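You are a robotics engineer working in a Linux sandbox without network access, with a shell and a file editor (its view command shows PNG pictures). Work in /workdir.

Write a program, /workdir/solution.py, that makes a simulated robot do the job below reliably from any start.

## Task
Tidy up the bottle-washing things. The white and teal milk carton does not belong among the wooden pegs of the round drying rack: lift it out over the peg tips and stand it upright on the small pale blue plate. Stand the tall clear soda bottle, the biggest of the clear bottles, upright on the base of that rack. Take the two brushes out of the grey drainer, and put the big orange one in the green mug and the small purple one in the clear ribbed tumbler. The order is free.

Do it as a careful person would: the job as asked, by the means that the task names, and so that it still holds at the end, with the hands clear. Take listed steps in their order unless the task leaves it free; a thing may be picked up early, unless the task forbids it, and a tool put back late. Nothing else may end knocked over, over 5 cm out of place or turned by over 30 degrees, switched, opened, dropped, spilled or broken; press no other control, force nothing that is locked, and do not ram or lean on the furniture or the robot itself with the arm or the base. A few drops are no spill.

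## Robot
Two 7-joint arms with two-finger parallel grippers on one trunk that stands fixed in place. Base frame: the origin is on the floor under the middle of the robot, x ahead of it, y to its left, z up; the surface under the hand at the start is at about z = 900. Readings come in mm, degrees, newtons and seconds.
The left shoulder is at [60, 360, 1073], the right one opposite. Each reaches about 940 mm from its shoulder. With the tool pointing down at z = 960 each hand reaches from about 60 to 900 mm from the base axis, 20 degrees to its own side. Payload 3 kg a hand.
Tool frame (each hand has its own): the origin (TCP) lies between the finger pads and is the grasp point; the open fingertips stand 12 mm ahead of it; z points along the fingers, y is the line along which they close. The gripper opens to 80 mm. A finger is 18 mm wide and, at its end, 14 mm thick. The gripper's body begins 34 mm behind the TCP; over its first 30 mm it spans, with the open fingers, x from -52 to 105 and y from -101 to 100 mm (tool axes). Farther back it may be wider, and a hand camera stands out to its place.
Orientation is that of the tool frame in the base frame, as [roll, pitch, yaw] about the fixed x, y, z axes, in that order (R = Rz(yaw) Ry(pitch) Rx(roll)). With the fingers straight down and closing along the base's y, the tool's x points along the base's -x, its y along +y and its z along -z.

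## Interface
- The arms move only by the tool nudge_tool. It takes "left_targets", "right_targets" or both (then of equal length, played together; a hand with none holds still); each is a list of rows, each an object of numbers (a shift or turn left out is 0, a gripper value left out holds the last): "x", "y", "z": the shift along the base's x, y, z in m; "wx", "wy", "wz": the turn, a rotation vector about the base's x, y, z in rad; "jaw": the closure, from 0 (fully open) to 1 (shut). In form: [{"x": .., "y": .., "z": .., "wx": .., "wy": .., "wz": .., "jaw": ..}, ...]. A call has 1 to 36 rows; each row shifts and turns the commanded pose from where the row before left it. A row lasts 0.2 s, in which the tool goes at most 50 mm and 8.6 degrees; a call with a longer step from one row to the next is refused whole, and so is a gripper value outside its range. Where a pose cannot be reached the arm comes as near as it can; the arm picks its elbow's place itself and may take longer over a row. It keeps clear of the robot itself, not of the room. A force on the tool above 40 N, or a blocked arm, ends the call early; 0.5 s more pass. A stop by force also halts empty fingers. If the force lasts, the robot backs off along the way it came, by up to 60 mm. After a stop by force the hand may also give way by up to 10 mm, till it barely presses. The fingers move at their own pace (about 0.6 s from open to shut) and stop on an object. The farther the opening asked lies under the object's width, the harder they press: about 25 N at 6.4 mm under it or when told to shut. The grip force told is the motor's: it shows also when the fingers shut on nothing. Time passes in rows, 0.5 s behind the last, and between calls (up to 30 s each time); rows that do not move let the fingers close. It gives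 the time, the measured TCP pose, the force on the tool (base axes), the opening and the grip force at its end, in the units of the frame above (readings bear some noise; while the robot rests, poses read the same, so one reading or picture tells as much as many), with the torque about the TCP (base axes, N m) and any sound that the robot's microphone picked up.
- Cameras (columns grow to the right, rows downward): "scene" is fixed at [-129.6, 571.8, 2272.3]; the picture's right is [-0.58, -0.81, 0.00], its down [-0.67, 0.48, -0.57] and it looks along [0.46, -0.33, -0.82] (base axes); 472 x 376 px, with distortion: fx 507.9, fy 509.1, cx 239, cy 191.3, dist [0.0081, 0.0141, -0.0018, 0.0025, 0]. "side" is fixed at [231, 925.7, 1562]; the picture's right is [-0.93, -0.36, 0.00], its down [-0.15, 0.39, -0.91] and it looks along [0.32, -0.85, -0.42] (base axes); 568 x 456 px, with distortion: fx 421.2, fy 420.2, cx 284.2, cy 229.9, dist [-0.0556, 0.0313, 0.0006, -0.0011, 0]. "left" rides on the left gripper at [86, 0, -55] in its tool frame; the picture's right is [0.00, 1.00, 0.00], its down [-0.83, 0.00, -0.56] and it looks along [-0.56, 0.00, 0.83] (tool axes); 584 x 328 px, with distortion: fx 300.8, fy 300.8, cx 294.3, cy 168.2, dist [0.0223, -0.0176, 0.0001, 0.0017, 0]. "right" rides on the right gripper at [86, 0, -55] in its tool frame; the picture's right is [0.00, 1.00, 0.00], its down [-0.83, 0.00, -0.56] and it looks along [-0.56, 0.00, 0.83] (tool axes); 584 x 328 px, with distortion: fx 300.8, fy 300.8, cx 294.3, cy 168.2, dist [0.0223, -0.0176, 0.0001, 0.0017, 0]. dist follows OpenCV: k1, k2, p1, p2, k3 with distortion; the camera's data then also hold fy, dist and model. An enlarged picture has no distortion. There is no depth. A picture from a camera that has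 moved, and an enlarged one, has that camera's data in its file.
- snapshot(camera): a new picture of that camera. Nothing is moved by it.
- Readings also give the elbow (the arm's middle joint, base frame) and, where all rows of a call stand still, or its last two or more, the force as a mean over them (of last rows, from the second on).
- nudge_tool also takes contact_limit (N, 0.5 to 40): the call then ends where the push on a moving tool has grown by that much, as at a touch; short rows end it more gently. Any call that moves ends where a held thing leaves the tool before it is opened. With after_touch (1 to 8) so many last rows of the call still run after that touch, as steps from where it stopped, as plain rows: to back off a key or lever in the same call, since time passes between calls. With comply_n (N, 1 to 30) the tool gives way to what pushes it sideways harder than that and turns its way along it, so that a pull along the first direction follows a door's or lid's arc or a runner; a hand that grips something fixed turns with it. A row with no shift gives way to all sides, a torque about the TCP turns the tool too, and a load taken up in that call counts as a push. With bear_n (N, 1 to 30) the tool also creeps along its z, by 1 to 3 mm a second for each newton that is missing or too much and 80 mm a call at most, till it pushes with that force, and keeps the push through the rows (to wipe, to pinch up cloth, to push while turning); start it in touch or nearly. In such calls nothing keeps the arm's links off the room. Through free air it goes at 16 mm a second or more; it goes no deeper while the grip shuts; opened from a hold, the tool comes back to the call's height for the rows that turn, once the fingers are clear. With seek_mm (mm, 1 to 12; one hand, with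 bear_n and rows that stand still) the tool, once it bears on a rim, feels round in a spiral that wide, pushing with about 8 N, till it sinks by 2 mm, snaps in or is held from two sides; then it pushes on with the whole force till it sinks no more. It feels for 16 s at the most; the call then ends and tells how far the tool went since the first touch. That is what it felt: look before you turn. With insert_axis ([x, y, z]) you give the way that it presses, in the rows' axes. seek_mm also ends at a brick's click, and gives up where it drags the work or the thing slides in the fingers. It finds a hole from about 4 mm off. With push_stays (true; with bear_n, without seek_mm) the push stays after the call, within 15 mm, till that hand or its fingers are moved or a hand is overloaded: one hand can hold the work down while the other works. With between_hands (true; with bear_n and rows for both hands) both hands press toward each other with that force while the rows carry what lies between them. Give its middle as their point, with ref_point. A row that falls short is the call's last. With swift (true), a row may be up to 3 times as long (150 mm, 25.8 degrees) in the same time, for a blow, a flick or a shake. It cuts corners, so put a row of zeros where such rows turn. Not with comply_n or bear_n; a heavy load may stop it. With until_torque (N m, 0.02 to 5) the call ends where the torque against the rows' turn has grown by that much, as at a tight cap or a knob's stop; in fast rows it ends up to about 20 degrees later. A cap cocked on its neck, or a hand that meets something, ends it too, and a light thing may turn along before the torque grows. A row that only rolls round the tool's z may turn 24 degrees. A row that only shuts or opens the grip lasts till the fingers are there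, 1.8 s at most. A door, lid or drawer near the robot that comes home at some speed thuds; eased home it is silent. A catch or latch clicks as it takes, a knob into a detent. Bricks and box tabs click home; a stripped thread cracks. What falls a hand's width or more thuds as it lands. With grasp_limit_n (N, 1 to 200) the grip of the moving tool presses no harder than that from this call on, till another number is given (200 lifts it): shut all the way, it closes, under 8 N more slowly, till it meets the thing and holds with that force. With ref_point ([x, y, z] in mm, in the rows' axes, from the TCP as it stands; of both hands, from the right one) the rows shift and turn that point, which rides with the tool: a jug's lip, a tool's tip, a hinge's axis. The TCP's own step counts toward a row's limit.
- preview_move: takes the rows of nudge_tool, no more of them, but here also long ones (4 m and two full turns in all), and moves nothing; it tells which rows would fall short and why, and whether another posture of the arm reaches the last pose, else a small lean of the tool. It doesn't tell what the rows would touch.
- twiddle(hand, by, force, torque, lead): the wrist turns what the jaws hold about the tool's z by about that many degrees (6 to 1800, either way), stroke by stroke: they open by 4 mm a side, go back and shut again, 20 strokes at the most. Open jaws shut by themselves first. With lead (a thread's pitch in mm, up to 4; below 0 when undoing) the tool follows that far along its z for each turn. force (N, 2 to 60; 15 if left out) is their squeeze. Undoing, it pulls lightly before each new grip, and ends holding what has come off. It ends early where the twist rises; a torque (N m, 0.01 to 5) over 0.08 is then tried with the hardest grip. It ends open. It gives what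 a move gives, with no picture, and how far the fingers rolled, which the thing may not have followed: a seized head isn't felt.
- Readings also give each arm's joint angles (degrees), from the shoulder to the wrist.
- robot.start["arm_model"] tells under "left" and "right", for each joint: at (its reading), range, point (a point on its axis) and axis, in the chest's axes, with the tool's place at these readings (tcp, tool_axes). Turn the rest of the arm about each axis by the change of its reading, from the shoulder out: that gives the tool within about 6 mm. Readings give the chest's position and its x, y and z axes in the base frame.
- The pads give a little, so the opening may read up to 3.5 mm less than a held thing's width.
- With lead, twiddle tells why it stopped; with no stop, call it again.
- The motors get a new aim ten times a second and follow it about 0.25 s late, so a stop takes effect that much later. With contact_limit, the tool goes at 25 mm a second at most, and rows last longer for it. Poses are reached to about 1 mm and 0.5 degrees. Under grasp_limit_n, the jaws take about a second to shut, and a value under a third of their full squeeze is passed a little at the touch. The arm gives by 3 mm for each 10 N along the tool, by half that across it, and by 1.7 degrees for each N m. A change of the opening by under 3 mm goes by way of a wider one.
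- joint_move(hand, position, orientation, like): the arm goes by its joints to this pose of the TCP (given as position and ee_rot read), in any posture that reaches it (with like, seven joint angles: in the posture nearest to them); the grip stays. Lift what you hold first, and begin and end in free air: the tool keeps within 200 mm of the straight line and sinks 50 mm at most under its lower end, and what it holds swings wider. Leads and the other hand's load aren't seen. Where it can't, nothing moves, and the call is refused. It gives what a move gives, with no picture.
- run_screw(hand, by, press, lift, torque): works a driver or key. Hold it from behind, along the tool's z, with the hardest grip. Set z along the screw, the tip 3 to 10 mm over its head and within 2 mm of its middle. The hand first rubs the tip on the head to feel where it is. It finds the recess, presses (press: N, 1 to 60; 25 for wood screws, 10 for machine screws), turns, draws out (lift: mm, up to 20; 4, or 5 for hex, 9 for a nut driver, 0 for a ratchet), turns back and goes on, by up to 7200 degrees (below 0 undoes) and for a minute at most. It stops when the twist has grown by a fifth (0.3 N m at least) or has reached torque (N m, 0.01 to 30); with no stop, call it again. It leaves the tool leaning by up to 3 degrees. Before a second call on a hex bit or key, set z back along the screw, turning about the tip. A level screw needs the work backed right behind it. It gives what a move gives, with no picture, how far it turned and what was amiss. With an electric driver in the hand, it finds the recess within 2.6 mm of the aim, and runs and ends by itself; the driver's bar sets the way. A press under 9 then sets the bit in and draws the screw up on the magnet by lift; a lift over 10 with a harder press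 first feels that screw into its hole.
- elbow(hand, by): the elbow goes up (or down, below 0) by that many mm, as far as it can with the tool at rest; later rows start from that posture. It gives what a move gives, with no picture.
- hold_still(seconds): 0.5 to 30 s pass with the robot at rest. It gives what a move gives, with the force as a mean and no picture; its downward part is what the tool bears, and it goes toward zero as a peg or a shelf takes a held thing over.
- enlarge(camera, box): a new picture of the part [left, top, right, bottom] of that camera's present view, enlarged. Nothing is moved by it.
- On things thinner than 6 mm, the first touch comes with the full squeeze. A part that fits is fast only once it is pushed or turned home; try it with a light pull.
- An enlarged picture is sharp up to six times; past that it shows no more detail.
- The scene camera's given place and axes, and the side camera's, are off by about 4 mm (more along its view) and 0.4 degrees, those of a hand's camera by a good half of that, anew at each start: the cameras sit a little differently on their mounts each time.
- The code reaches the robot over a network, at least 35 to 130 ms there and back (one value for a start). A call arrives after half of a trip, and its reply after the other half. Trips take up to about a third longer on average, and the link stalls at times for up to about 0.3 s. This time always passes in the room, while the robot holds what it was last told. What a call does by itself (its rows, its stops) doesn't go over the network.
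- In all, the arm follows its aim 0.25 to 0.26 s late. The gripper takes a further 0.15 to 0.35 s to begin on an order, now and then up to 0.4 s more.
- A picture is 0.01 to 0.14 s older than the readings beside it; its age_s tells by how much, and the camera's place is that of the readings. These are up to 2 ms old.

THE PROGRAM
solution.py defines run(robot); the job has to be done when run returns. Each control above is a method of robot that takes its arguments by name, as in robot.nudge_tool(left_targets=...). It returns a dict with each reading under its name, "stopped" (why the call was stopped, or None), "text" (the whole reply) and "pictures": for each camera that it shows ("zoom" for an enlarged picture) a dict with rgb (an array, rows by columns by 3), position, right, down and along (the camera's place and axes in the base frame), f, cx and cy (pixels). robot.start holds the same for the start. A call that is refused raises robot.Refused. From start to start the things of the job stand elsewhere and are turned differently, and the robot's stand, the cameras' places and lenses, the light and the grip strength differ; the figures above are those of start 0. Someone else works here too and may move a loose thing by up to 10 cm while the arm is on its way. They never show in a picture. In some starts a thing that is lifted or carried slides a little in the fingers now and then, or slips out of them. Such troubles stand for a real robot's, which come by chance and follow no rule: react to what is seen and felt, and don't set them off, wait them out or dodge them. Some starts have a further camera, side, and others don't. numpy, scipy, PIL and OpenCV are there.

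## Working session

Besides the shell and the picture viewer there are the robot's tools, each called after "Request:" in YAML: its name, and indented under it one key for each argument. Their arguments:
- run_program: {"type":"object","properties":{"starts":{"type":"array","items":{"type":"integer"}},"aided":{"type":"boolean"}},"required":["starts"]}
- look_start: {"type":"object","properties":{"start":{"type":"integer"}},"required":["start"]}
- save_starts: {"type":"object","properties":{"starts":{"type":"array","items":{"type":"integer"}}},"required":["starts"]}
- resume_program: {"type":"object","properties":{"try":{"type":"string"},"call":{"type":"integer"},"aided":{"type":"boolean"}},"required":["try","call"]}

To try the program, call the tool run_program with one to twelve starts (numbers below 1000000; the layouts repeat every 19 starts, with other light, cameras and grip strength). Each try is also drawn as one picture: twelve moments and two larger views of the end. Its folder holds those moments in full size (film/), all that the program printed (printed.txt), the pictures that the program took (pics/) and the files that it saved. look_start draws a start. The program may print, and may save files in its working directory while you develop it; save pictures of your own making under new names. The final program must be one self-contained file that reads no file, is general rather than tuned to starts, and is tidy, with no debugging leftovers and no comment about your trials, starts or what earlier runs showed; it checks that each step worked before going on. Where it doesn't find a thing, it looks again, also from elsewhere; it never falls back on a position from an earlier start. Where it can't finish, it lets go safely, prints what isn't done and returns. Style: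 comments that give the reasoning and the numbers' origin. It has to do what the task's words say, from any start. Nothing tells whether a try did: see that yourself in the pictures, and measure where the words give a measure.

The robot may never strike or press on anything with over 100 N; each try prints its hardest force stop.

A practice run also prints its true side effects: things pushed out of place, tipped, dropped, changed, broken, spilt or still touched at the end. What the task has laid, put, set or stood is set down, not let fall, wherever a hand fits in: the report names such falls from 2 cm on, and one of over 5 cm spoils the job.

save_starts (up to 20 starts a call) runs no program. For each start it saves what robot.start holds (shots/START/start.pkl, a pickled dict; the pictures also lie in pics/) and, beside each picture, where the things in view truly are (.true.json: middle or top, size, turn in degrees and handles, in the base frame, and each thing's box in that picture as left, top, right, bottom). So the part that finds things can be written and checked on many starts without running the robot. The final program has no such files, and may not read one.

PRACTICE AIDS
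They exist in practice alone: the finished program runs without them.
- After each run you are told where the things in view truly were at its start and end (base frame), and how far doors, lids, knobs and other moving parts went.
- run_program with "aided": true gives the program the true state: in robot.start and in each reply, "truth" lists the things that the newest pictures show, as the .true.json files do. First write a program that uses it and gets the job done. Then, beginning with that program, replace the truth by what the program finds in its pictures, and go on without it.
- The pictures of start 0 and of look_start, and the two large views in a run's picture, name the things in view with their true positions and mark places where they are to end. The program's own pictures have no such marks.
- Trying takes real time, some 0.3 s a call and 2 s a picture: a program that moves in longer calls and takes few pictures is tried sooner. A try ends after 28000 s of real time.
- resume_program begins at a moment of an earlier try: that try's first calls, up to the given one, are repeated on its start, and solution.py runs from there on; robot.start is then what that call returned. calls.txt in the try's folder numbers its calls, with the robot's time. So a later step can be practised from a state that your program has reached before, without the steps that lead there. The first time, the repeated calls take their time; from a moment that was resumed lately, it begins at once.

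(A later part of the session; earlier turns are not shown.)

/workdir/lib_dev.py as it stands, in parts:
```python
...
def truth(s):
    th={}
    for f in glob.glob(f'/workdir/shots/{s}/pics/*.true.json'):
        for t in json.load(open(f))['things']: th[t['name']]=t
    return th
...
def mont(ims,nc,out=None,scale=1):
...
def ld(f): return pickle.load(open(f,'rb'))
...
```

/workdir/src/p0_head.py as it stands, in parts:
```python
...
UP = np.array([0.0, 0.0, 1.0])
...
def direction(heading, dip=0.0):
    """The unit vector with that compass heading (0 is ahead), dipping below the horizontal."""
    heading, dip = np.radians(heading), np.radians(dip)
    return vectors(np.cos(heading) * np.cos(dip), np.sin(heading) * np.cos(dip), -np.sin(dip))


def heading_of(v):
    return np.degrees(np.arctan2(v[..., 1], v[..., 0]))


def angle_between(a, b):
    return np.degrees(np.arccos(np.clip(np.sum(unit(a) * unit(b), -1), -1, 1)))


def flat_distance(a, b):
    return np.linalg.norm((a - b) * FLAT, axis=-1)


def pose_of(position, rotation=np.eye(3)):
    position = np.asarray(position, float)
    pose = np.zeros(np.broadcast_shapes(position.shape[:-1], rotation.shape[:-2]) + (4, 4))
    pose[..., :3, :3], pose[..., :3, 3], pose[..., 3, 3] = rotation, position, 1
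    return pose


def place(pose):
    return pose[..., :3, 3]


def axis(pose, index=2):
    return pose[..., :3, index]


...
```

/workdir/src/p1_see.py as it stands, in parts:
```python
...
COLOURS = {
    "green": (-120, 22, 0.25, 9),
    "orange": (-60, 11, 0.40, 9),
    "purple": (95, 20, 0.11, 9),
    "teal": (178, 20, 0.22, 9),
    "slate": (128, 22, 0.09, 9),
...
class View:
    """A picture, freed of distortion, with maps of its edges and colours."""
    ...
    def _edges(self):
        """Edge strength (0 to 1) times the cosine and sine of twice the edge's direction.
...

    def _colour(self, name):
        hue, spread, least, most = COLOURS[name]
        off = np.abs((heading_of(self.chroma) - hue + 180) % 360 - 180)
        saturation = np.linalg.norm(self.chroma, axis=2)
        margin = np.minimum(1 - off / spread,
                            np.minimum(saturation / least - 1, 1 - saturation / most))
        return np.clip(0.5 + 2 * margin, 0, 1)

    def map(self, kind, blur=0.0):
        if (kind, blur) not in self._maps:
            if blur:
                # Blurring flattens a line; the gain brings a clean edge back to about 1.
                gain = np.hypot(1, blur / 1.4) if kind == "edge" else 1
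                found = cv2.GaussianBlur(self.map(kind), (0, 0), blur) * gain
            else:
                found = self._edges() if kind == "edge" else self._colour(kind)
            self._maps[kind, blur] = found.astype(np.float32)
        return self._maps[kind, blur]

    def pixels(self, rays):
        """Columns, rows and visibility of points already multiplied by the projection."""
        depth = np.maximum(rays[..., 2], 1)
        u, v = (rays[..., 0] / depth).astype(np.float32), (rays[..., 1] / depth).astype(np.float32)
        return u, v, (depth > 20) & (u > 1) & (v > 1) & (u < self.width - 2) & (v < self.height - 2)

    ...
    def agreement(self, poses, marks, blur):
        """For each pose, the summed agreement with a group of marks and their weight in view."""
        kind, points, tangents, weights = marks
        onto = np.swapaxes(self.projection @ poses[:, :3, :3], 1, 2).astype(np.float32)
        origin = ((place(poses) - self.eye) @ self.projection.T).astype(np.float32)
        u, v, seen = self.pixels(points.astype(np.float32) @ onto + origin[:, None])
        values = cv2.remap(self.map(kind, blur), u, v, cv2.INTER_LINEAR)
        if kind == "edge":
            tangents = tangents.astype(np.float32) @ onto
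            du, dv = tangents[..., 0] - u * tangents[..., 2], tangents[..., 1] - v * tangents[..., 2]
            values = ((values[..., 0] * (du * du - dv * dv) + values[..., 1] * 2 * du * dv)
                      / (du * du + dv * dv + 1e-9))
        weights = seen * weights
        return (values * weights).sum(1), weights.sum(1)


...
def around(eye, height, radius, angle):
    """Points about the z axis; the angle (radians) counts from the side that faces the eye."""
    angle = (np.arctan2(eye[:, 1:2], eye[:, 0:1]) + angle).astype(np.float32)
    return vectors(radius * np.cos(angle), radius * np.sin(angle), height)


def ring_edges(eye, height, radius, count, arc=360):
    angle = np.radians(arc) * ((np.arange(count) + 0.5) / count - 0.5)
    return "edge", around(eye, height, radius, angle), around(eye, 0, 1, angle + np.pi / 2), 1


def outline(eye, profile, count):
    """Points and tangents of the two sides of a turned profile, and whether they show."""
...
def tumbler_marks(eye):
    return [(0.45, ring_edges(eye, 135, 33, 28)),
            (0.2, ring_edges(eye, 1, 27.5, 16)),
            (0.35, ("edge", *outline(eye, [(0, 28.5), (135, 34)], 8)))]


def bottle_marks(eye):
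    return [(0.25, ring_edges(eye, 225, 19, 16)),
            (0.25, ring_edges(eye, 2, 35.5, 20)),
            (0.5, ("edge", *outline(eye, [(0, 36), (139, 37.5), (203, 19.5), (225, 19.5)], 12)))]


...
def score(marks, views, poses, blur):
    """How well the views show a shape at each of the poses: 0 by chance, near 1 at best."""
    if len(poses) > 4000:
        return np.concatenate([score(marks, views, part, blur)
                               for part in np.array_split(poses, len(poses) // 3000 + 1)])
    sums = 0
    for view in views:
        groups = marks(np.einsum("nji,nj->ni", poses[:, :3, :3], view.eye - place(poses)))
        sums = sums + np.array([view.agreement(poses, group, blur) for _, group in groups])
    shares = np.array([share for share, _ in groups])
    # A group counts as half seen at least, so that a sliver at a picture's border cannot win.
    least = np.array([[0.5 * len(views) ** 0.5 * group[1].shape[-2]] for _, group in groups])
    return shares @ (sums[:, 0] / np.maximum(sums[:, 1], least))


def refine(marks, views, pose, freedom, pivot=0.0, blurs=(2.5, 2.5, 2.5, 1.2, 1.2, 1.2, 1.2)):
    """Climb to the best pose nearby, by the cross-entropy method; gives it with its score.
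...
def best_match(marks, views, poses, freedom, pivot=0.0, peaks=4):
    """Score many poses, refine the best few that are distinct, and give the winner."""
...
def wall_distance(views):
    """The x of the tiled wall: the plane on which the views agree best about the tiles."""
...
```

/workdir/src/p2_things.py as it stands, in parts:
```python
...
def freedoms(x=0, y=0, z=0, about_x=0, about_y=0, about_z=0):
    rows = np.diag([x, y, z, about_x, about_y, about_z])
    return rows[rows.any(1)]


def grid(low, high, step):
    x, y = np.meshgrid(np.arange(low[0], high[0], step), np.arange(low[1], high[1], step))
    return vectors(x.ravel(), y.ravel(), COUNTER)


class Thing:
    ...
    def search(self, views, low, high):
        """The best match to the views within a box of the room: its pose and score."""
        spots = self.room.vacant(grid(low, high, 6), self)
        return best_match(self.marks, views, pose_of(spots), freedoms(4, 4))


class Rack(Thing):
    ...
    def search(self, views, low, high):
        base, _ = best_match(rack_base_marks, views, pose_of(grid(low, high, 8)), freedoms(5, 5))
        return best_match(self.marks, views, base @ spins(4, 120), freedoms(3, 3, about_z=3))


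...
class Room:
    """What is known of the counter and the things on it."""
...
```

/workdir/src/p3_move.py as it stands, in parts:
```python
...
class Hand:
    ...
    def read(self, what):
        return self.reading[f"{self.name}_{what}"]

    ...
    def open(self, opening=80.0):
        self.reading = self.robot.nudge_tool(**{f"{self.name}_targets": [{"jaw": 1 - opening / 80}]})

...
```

```bash
cd /workdir && head -c 1500 runs/011_start16/printed.txt; cat > t3.py <<'E'
import time,glob,sys
from lib_dev import truth,start,ld,mont
exec(''.join(open(f).read() for f in sorted(glob.glob('src/p[0-3]*.py'))))
NAMES={'drying rack':'bottle drying rack','plate':'dessert plate','mug':'green plastic mug','tumbler':'ribbed tumbler','milk carton':'milk carton','soda bottle':'soda bottle','orange brush':'bottle brush','purple brush':'teat brush'}
ims=[]
for s in [16, 0, 2, 3, 7, 10, 11, 13]:
    T=truth(s); V=[View(p) for p in ld(f'runs/011_start{s}/survey.pkl')]
    if s in(16,2,11): ims+=[v.rgb[::-1,::-1] for v in V]
    room=Room(); t=time.time(); q,room.wall=wall_distance(V)
    out=[str(s),'wall %.2f %d'%(q,room.wall-T['milk carton']['centre'][0]-402)]
    for th in room.things:
        t0=time.time()
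        p,sc=th.search(V,[200,-700],[room.wall-20,600]); th.pose=p
        tr=T[NAMES[th.name]]; c=np.array(tr['centre'])-([0,19,0] if th is room.mug else 0)
        if isinstance(th,Brush):
            a=direction(-90,tr['tilt']-90); e=place(p)+axis(p)*th.head-c-a*(th.head-th.height/2); x='%d°'%angle_between(a,axis(p))
        else:
            e=(place(p)-c)[:2]; x='%d°'%heading_of(axis(p,0)) if th in(room.rack,room.carton) else ''
        out.append(f'{th.name[:4]} {sc:.2f} {e.round().astype(int)}{x}'+(' %.1fs'%(time.time()-t0) if s==16 else ''))
    print(*out,'%.1fs'%(time.time()-t))
mont([ims[i+5*j] for i in range(5) for j in range(3)],3,scale=0.9)
E
python t3.py
```

```text
[12.2, -33.0, 6.2, 104.0, 9.5, 124.2, 21.4] [ 228.9  229.1 1439.2] 0.115
[8.3, -36.6, -4.7, 106.2, -1.6, 126.4, 4.2] [ 229.8 -360.8 1439.3] 0.134
[9.7, -36.9, -9.7, 116.0, -4.7, 86.5, -4.2] [ 342.3  399.8 1377.2] 0.122
[12.5, -32.2, 12.3, 118.1, 0.1, 79.1, 23.4] [ 339.2  171.4 1340.6] 0.122
[14.1, -30.4, 9.5, 111.2, 2.6, 85.2, 8.2] [ 337.7 -196.9 1378.7] 0.128
['stopped', 'text', 'taken', 'truth', 'pictures']
[8.4, -37.3, -11.5, 106.3, -7.1, 110.3, -2.8] [4.9, -37.9, -9.6, 107.7, -6.1, 109.7, -5.0] [-60.9, 395.3, 1371.4] (array([ 269.7480318 ,  409.55140166, 1583.49918282]), array([ -56.02552296,  332.58983915, 1377.59262898]), np.float64(0.03799728124338015))
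                                                                                                                                                                                                                                                                                                                                                                                                                                                                                                                                                                                                                                                                                                                                                                                                                                                               16 wall 0.37 -6 dryi 0.48 [-1 -1]46° 1.6s plat 0.72 [ 0 -4] 1.3s mug 0.67 [2 0] 1.3s milk 0.45 [-4 -2]-38° 1.8s soda 0.49 [-4  2] 1.5s tumb 0.43 [-667  198] 1.6s oran 0.54 [-12  -5  12]31° 3.4s purp 0.58 [ 3  3 -2]7° 3.6s 16.9s
0 wall 0.52 -10 dryi 0.51 [-3  0]47° plat 0.84 [-3 -2] mug 0.72 [-4  0] milk 0.57 [-6  1]-37° soda 0.50 [-3  1] tumb 0.36 [-537   57] oran 0.63 [-2 -9  7]13° purp 0.61 [-8 -4  2]8° 14.8s
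2 wall 0.41 -2 dryi 0.51 [0 0]47° plat 0.81 [ 0 -2] mug 0.65 [2 1] milk 0.50 [-5 -2]-43° soda 0.62 [0 1] tumb 0.45 [ 2 -1] oran 0.42 [ 5 -1  3]34° purp 0.55 [ 2  3 -4]11° 15.4s
3 wall 0.53 0 dryi 0.51 [ 2 -4]46° plat 0.85 [ 1 -4] mug 0.62 [ 4 -5] milk 0.57 [ 1 -3]-39° soda 0.56 [ 2 -4] tumb 0.57 [ 4 -4] oran 0.60 [ 0 -4  7]21° purp 0.62 [ 2 -1  1]6° 14.7s
7 wall 0.40 0 dryi 0.49 [0 1]46° plat 0.82 [-2  0] mug 0.68 [-1  4] milk 0.49 [-4  3]-38° soda 0.42 [-2  1] tumb 0.39 [-625  121] oran 0.56 [-14  -6  10]25° purp 0.57 [-6  1  0]6° 15.4s
10 wall 0.41 -14 dryi 0.48 [-3  1]46° plat 0.82 [-5 -1] mug 0.59 [-2  0] milk 0.45 [-6  0]-40° soda 0.50 [-5  3] tumb 0.49 [-1  1] oran 0.45 [-3 -2  2]2° purp 0.55 [-11  -3   4]9° 16.1s
11 wall 0.43 2 dryi 0.46 [ 1 -1]46° plat 0.79 [-2  0] mug 0.55 [4 2] milk 0.56 [-3 -1]-38° soda 0.55 [-2  0] tumb 0.38 [-125 -459] oran 0.61 [-4 -5 10]14° purp 0.63 [-3  2  2]8° 15.3s
13 wall 0.49 -14 dryi 0.51 [-5 -2]46° plat 0.81 [-3 -4] mug 0.59 [-4 -4] milk 0.57 [-2  0]-38° soda 0.64 [0 1] tumb 0.49 [-3 -4] oran 0.46 [-6 -4  4]15° purp 0.63 [-8 -4  2]6° 15.4s
```

View /workdir/v/m.png

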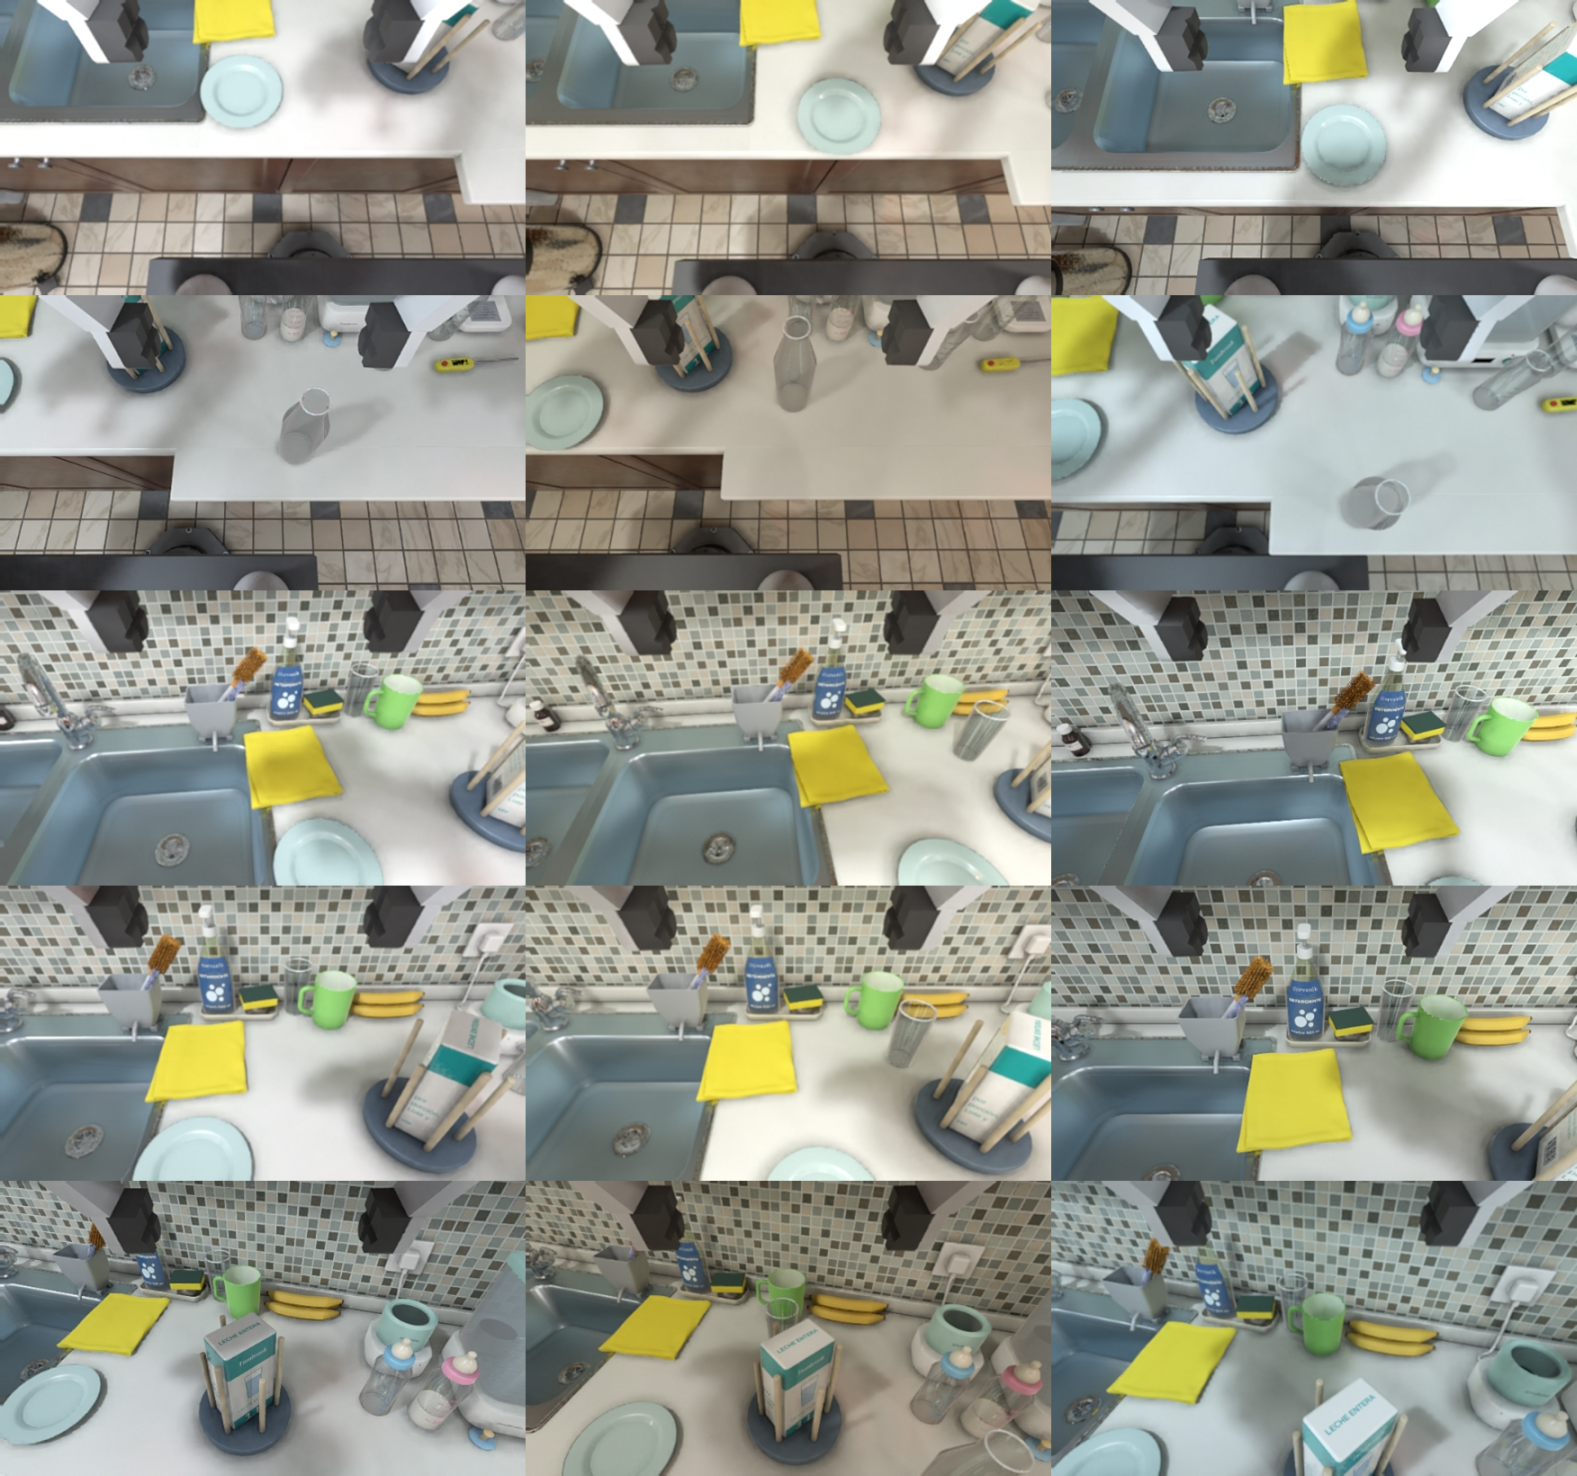

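```bash
cd /workdir && cat > t4.py <<'E'
import time,glob,sys
from lib_dev import truth,start,ld,mont
exec(''.join(open(f).read() for f in sorted(glob.glob('src/p[0-3]*.py'))))
ims=[]
for s in [16, 0, 7, 11,2]:
    T=truth(s); V=[View(p) for p in ld(f'runs/011_start{s}/survey.pkl')]
    c=np.array(T['ribbed tumbler']['centre']); c[2]=900
    out=[]
    for v in V[2:]:
        p,q=refine(tumbler_marks,[v],pose_of(c),freedoms(3,3))
        parts=[score(lambda e:[(1,tumbler_marks(e)[i][1])],[v],p[None],1.2)[0] for i in range(3)]
        out.append(f'{q:.2f}{np.round(parts,2)}{np.int32(place(p)-c)[:2]}')
        u,w,_=v.pixels((c+UP*70-v.eye)@v.projection.T); u,w=int(u),int(w)
        ims.append(cv2.resize(v.rgb[w-50:w+50,u-50:u+50][::-1,::-1],None,fx=3,fy=3,interpolation=cv2.INTER_CUBIC))
    print(s,*out,'all %.2f'%refine(tumbler_marks,V,pose_of(c),freedoms(3,3))[1])
mont([ims[i+3*j] for i in range(3) for j in range(5)],5)
E
python t4.py
```

```text
16 0.33[0.34 0.27 0.35][ 7 -3] 0.24[0.39 0.19 0.09][6 0] 0.24[0.34 0.07 0.22][-3 -4] all 0.25
0 0.38[0.44 0.3  0.33][-3  0] 0.33[0.44 0.27 0.21][-2 -2] 0.25[0.35 0.1  0.19][-3 -2] all 0.31
7 0.36[0.44 0.26 0.31][-2  8] 0.30[0.36 0.24 0.24][-4  2] 0.28[0.38 0.14 0.23][0 1] all 0.29
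11 0.33[0.41 0.21 0.29][-3 10] 0.33[0.46 0.25 0.22][-2  4] 0.26[0.33 0.05 0.3 ][-3  0] all 0.29
2 0.63[0.59 0.43 0.78][ 3 -1] 0.54[0.62 0.42 0.52][0 4] 0.37[0.59 0.13 0.23][-1 -2] all 0.45
```

View /workdir/v/m.png

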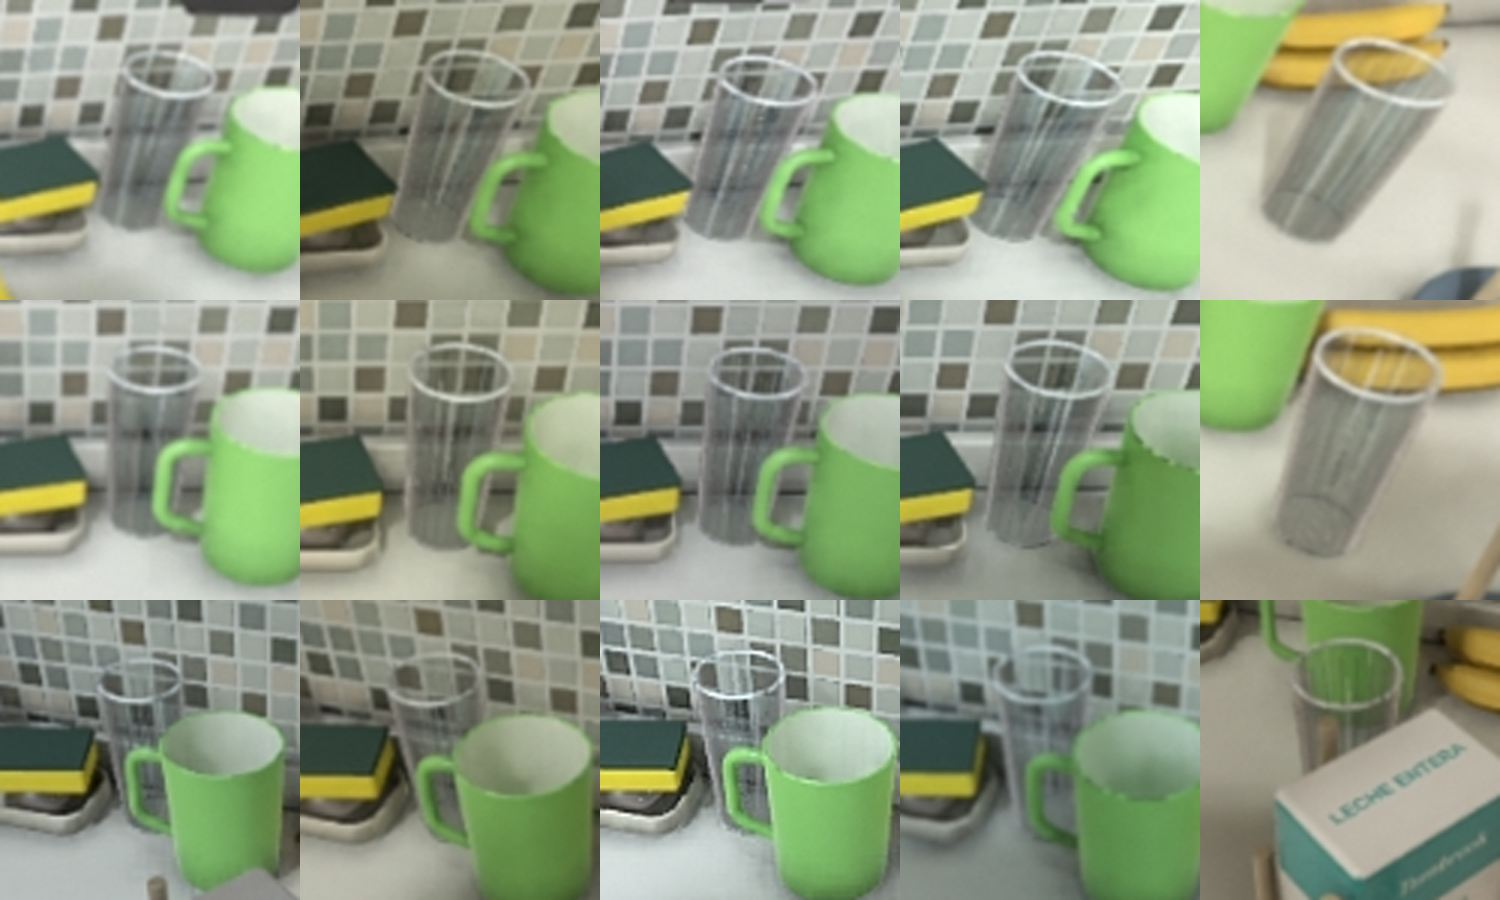

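```bash
cd /workdir && python - <<'E'
p='/workdir/src/p1_see.py'; s=open(p).read()
s=s.replace('''    def _colour(self, name):''','''    def _gleams(self):
        """The same for thin bright lines, which is how the rim of a clear thing shows."""
        light = self.log.mean(2)
        light = cv2.GaussianBlur(light, (0, 0), 0.6) + 2 * cv2.GaussianBlur(light, (0, 0), 1.8)
        xx, yy, xy = (cv2.Sobel(light, cv2.CV_32F, *order, scale=1 / 4)
                      for order in ((2, 0), (0, 2), (1, 1)))
        oneway = np.hypot(xx - yy, 2 * xy) + 1e-6
        strength = np.clip(-(xx + yy), 0, oneway)
        scale = strength / oneway / np.hypot(cv2.dilate(strength, np.ones((5, 5))), 0.02)
        return np.dstack([(xx - yy) * scale, 2 * xy * scale])

    def _colour(self, name):''')
s=s.replace('''                gain = np.hypot(1, blur / 1.4) if kind == "edge" else 1
                found = cv2.GaussianBlur(self.map(kind), (0, 0), blur) * gain
            else:
                found = self._edges() if kind == "edge" else self._colour(kind)''','''                gain = 1 if kind in COLOURS else np.hypot(1, blur / (1.4 if kind == "edge" else 0.9))
                found = cv2.GaussianBlur(self.map(kind), (0, 0), blur) * gain
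            elif kind in COLOURS:
                found = self._colour(kind)
            else:
                found = self._edges() if kind == "edge" else self._gleams()''')
s=s.replace('''        if kind == "edge":
            tangents''','''        if kind not in COLOURS:
            tangents''')
s=s.replace('''def ring_edges(eye, height, radius, count, arc=360):''','''def ring_edges(eye, height, radius, count, arc=360, kind="edge"):''')
s=s.replace('''    return "edge", around(eye, height, radius, angle), around''','''    return kind, around(eye, height, radius, angle), around''')
s=s.replace('''    return [(0.45, ring_edges(eye, 135, 33, 28)),
            (0.2, ring_edges(eye, 1, 27.5, 16)),
            (0.35, ("edge", *outline(eye, [(0, 28.5), (135, 34)], 8)))]''','''    return [(0.6, ring_edges(eye, 134, 32.3, 32, kind="gleam")),
            (0.15, ring_edges(eye, 1, 27.5, 16)),
            (0.25, ("edge", *outline(eye, [(0, 28.5), (135, 34)], 8)))]''')
s=s.replace('''(0.25, ring_edges(eye, 225, 19, 16))''','''(0.25, ring_edges(eye, 224, 18, 16, kind="gleam"))''')
s=s.replace('''    # A group counts as half seen at least, so that a sliver at a picture's border cannot win.
    least = np.array([[0.5 * len(views) ** 0.5 * group[1].shape[-2]] for _, group in groups])''','''    # A match that lies in one view alone, or at a picture's border, counts for less.
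    least = np.array([[min(0.6 * len(views), 2) * group[1].shape[-2]] for _, group in groups])''')
open(p,'w').write(s)
E
cat > t4.py <<'E'
import time,glob,sys
from lib_dev import truth,start,ld,mont
exec(''.join(open(f).read() for f in sorted(glob.glob('src/p[0-3]*.py'))))
for s in [16, 0, 7, 11,2,3,10,13]:
    T=truth(s); V=[View(p) for p in ld(f'runs/011_start{s}/survey.pkl')]
    out=[]
    for n,m in(('ribbed tumbler',tumbler_marks),('soda bottle',bottle_marks)):
        c=np.array(T[n]['centre']); c[2]=900
        p,q=refine(m,V,pose_of(c),freedoms(3,3))
        parts=[score(lambda e:[(1,m(e)[i][1])],V,p[None],1.2)[0] for i in range(3)]
        G=grid([200,-700],[T['milk carton']['centre'][0]+372,600],6)
        pb,qb=best_match(m,V,pose_of(G),freedoms(4,4))
        G=G[flat_distance(G,c)>30]
        pf,qf=best_match(m,V,pose_of(G),freedoms(4,4))
        out.append(f'{q:.2f}{np.round(parts,2)}{np.int32(place(p)-c)[:2]} best {np.int32(place(pb)-c)[:2]} false {qf:.2f}{np.int32(place(pf))[:2]}')
    print(s,*out)
E
python t4.py
```

```text
16 0.31[0.38 0.19 0.19][ 3 -1] best [-73 -75] false 0.34[866   1] 0.29[0.28 0.29 0.29][-2  1] best [-2  1] false 0.26[ 277 -106]
0 0.43[0.57 0.2  0.23][-4 -1] best [-4 -1] false 0.34[238 -38] 0.28[0.26 0.27 0.3 ][-2  1] best [-3  1] false 0.26[244   5]
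7 0.36[0.45 0.2  0.24][-3  3] best [-3  3] false 0.26[253 -82] 0.22[0.22 0.21 0.23][0 0] best [140 233] false 0.27[ 481 -163]
11 0.37[0.46 0.13 0.3 ][-2  5] best [-602  -66] false 0.29[237 -89] 0.29[0.27 0.25 0.32][-1 -1] best [-1 -1] false 0.28[227 -26]
2 0.53[0.66 0.16 0.42][0 0] best [0 0] false 0.29[864 -41] 0.44[0.49 0.41 0.43][0 0] best [0 0] false 0.28[ 277 -122]
3 0.65[0.74 0.37 0.62][ 2 -2] best [ 2 -2] false 0.25[ 256 -134] 0.30[0.22 0.29 0.35][ 2 -4] best [ 2 -5] false 0.29[ 487 -175]
10 0.53[0.58 0.31 0.56][ 0 -1] best [ 0 -1] false 0.31[865   3] 0.27[0.25 0.23 0.29][-3  1] best [-3  1] false 0.26[ 215 -108]
13 0.51[0.54 0.41 0.5 ][-2 -4] best [-2 -4] false 0.33[ 860 -100] 0.39[0.38 0.37 0.4 ][1 1] best [1 0] false 0.24[ 586 -216]
```

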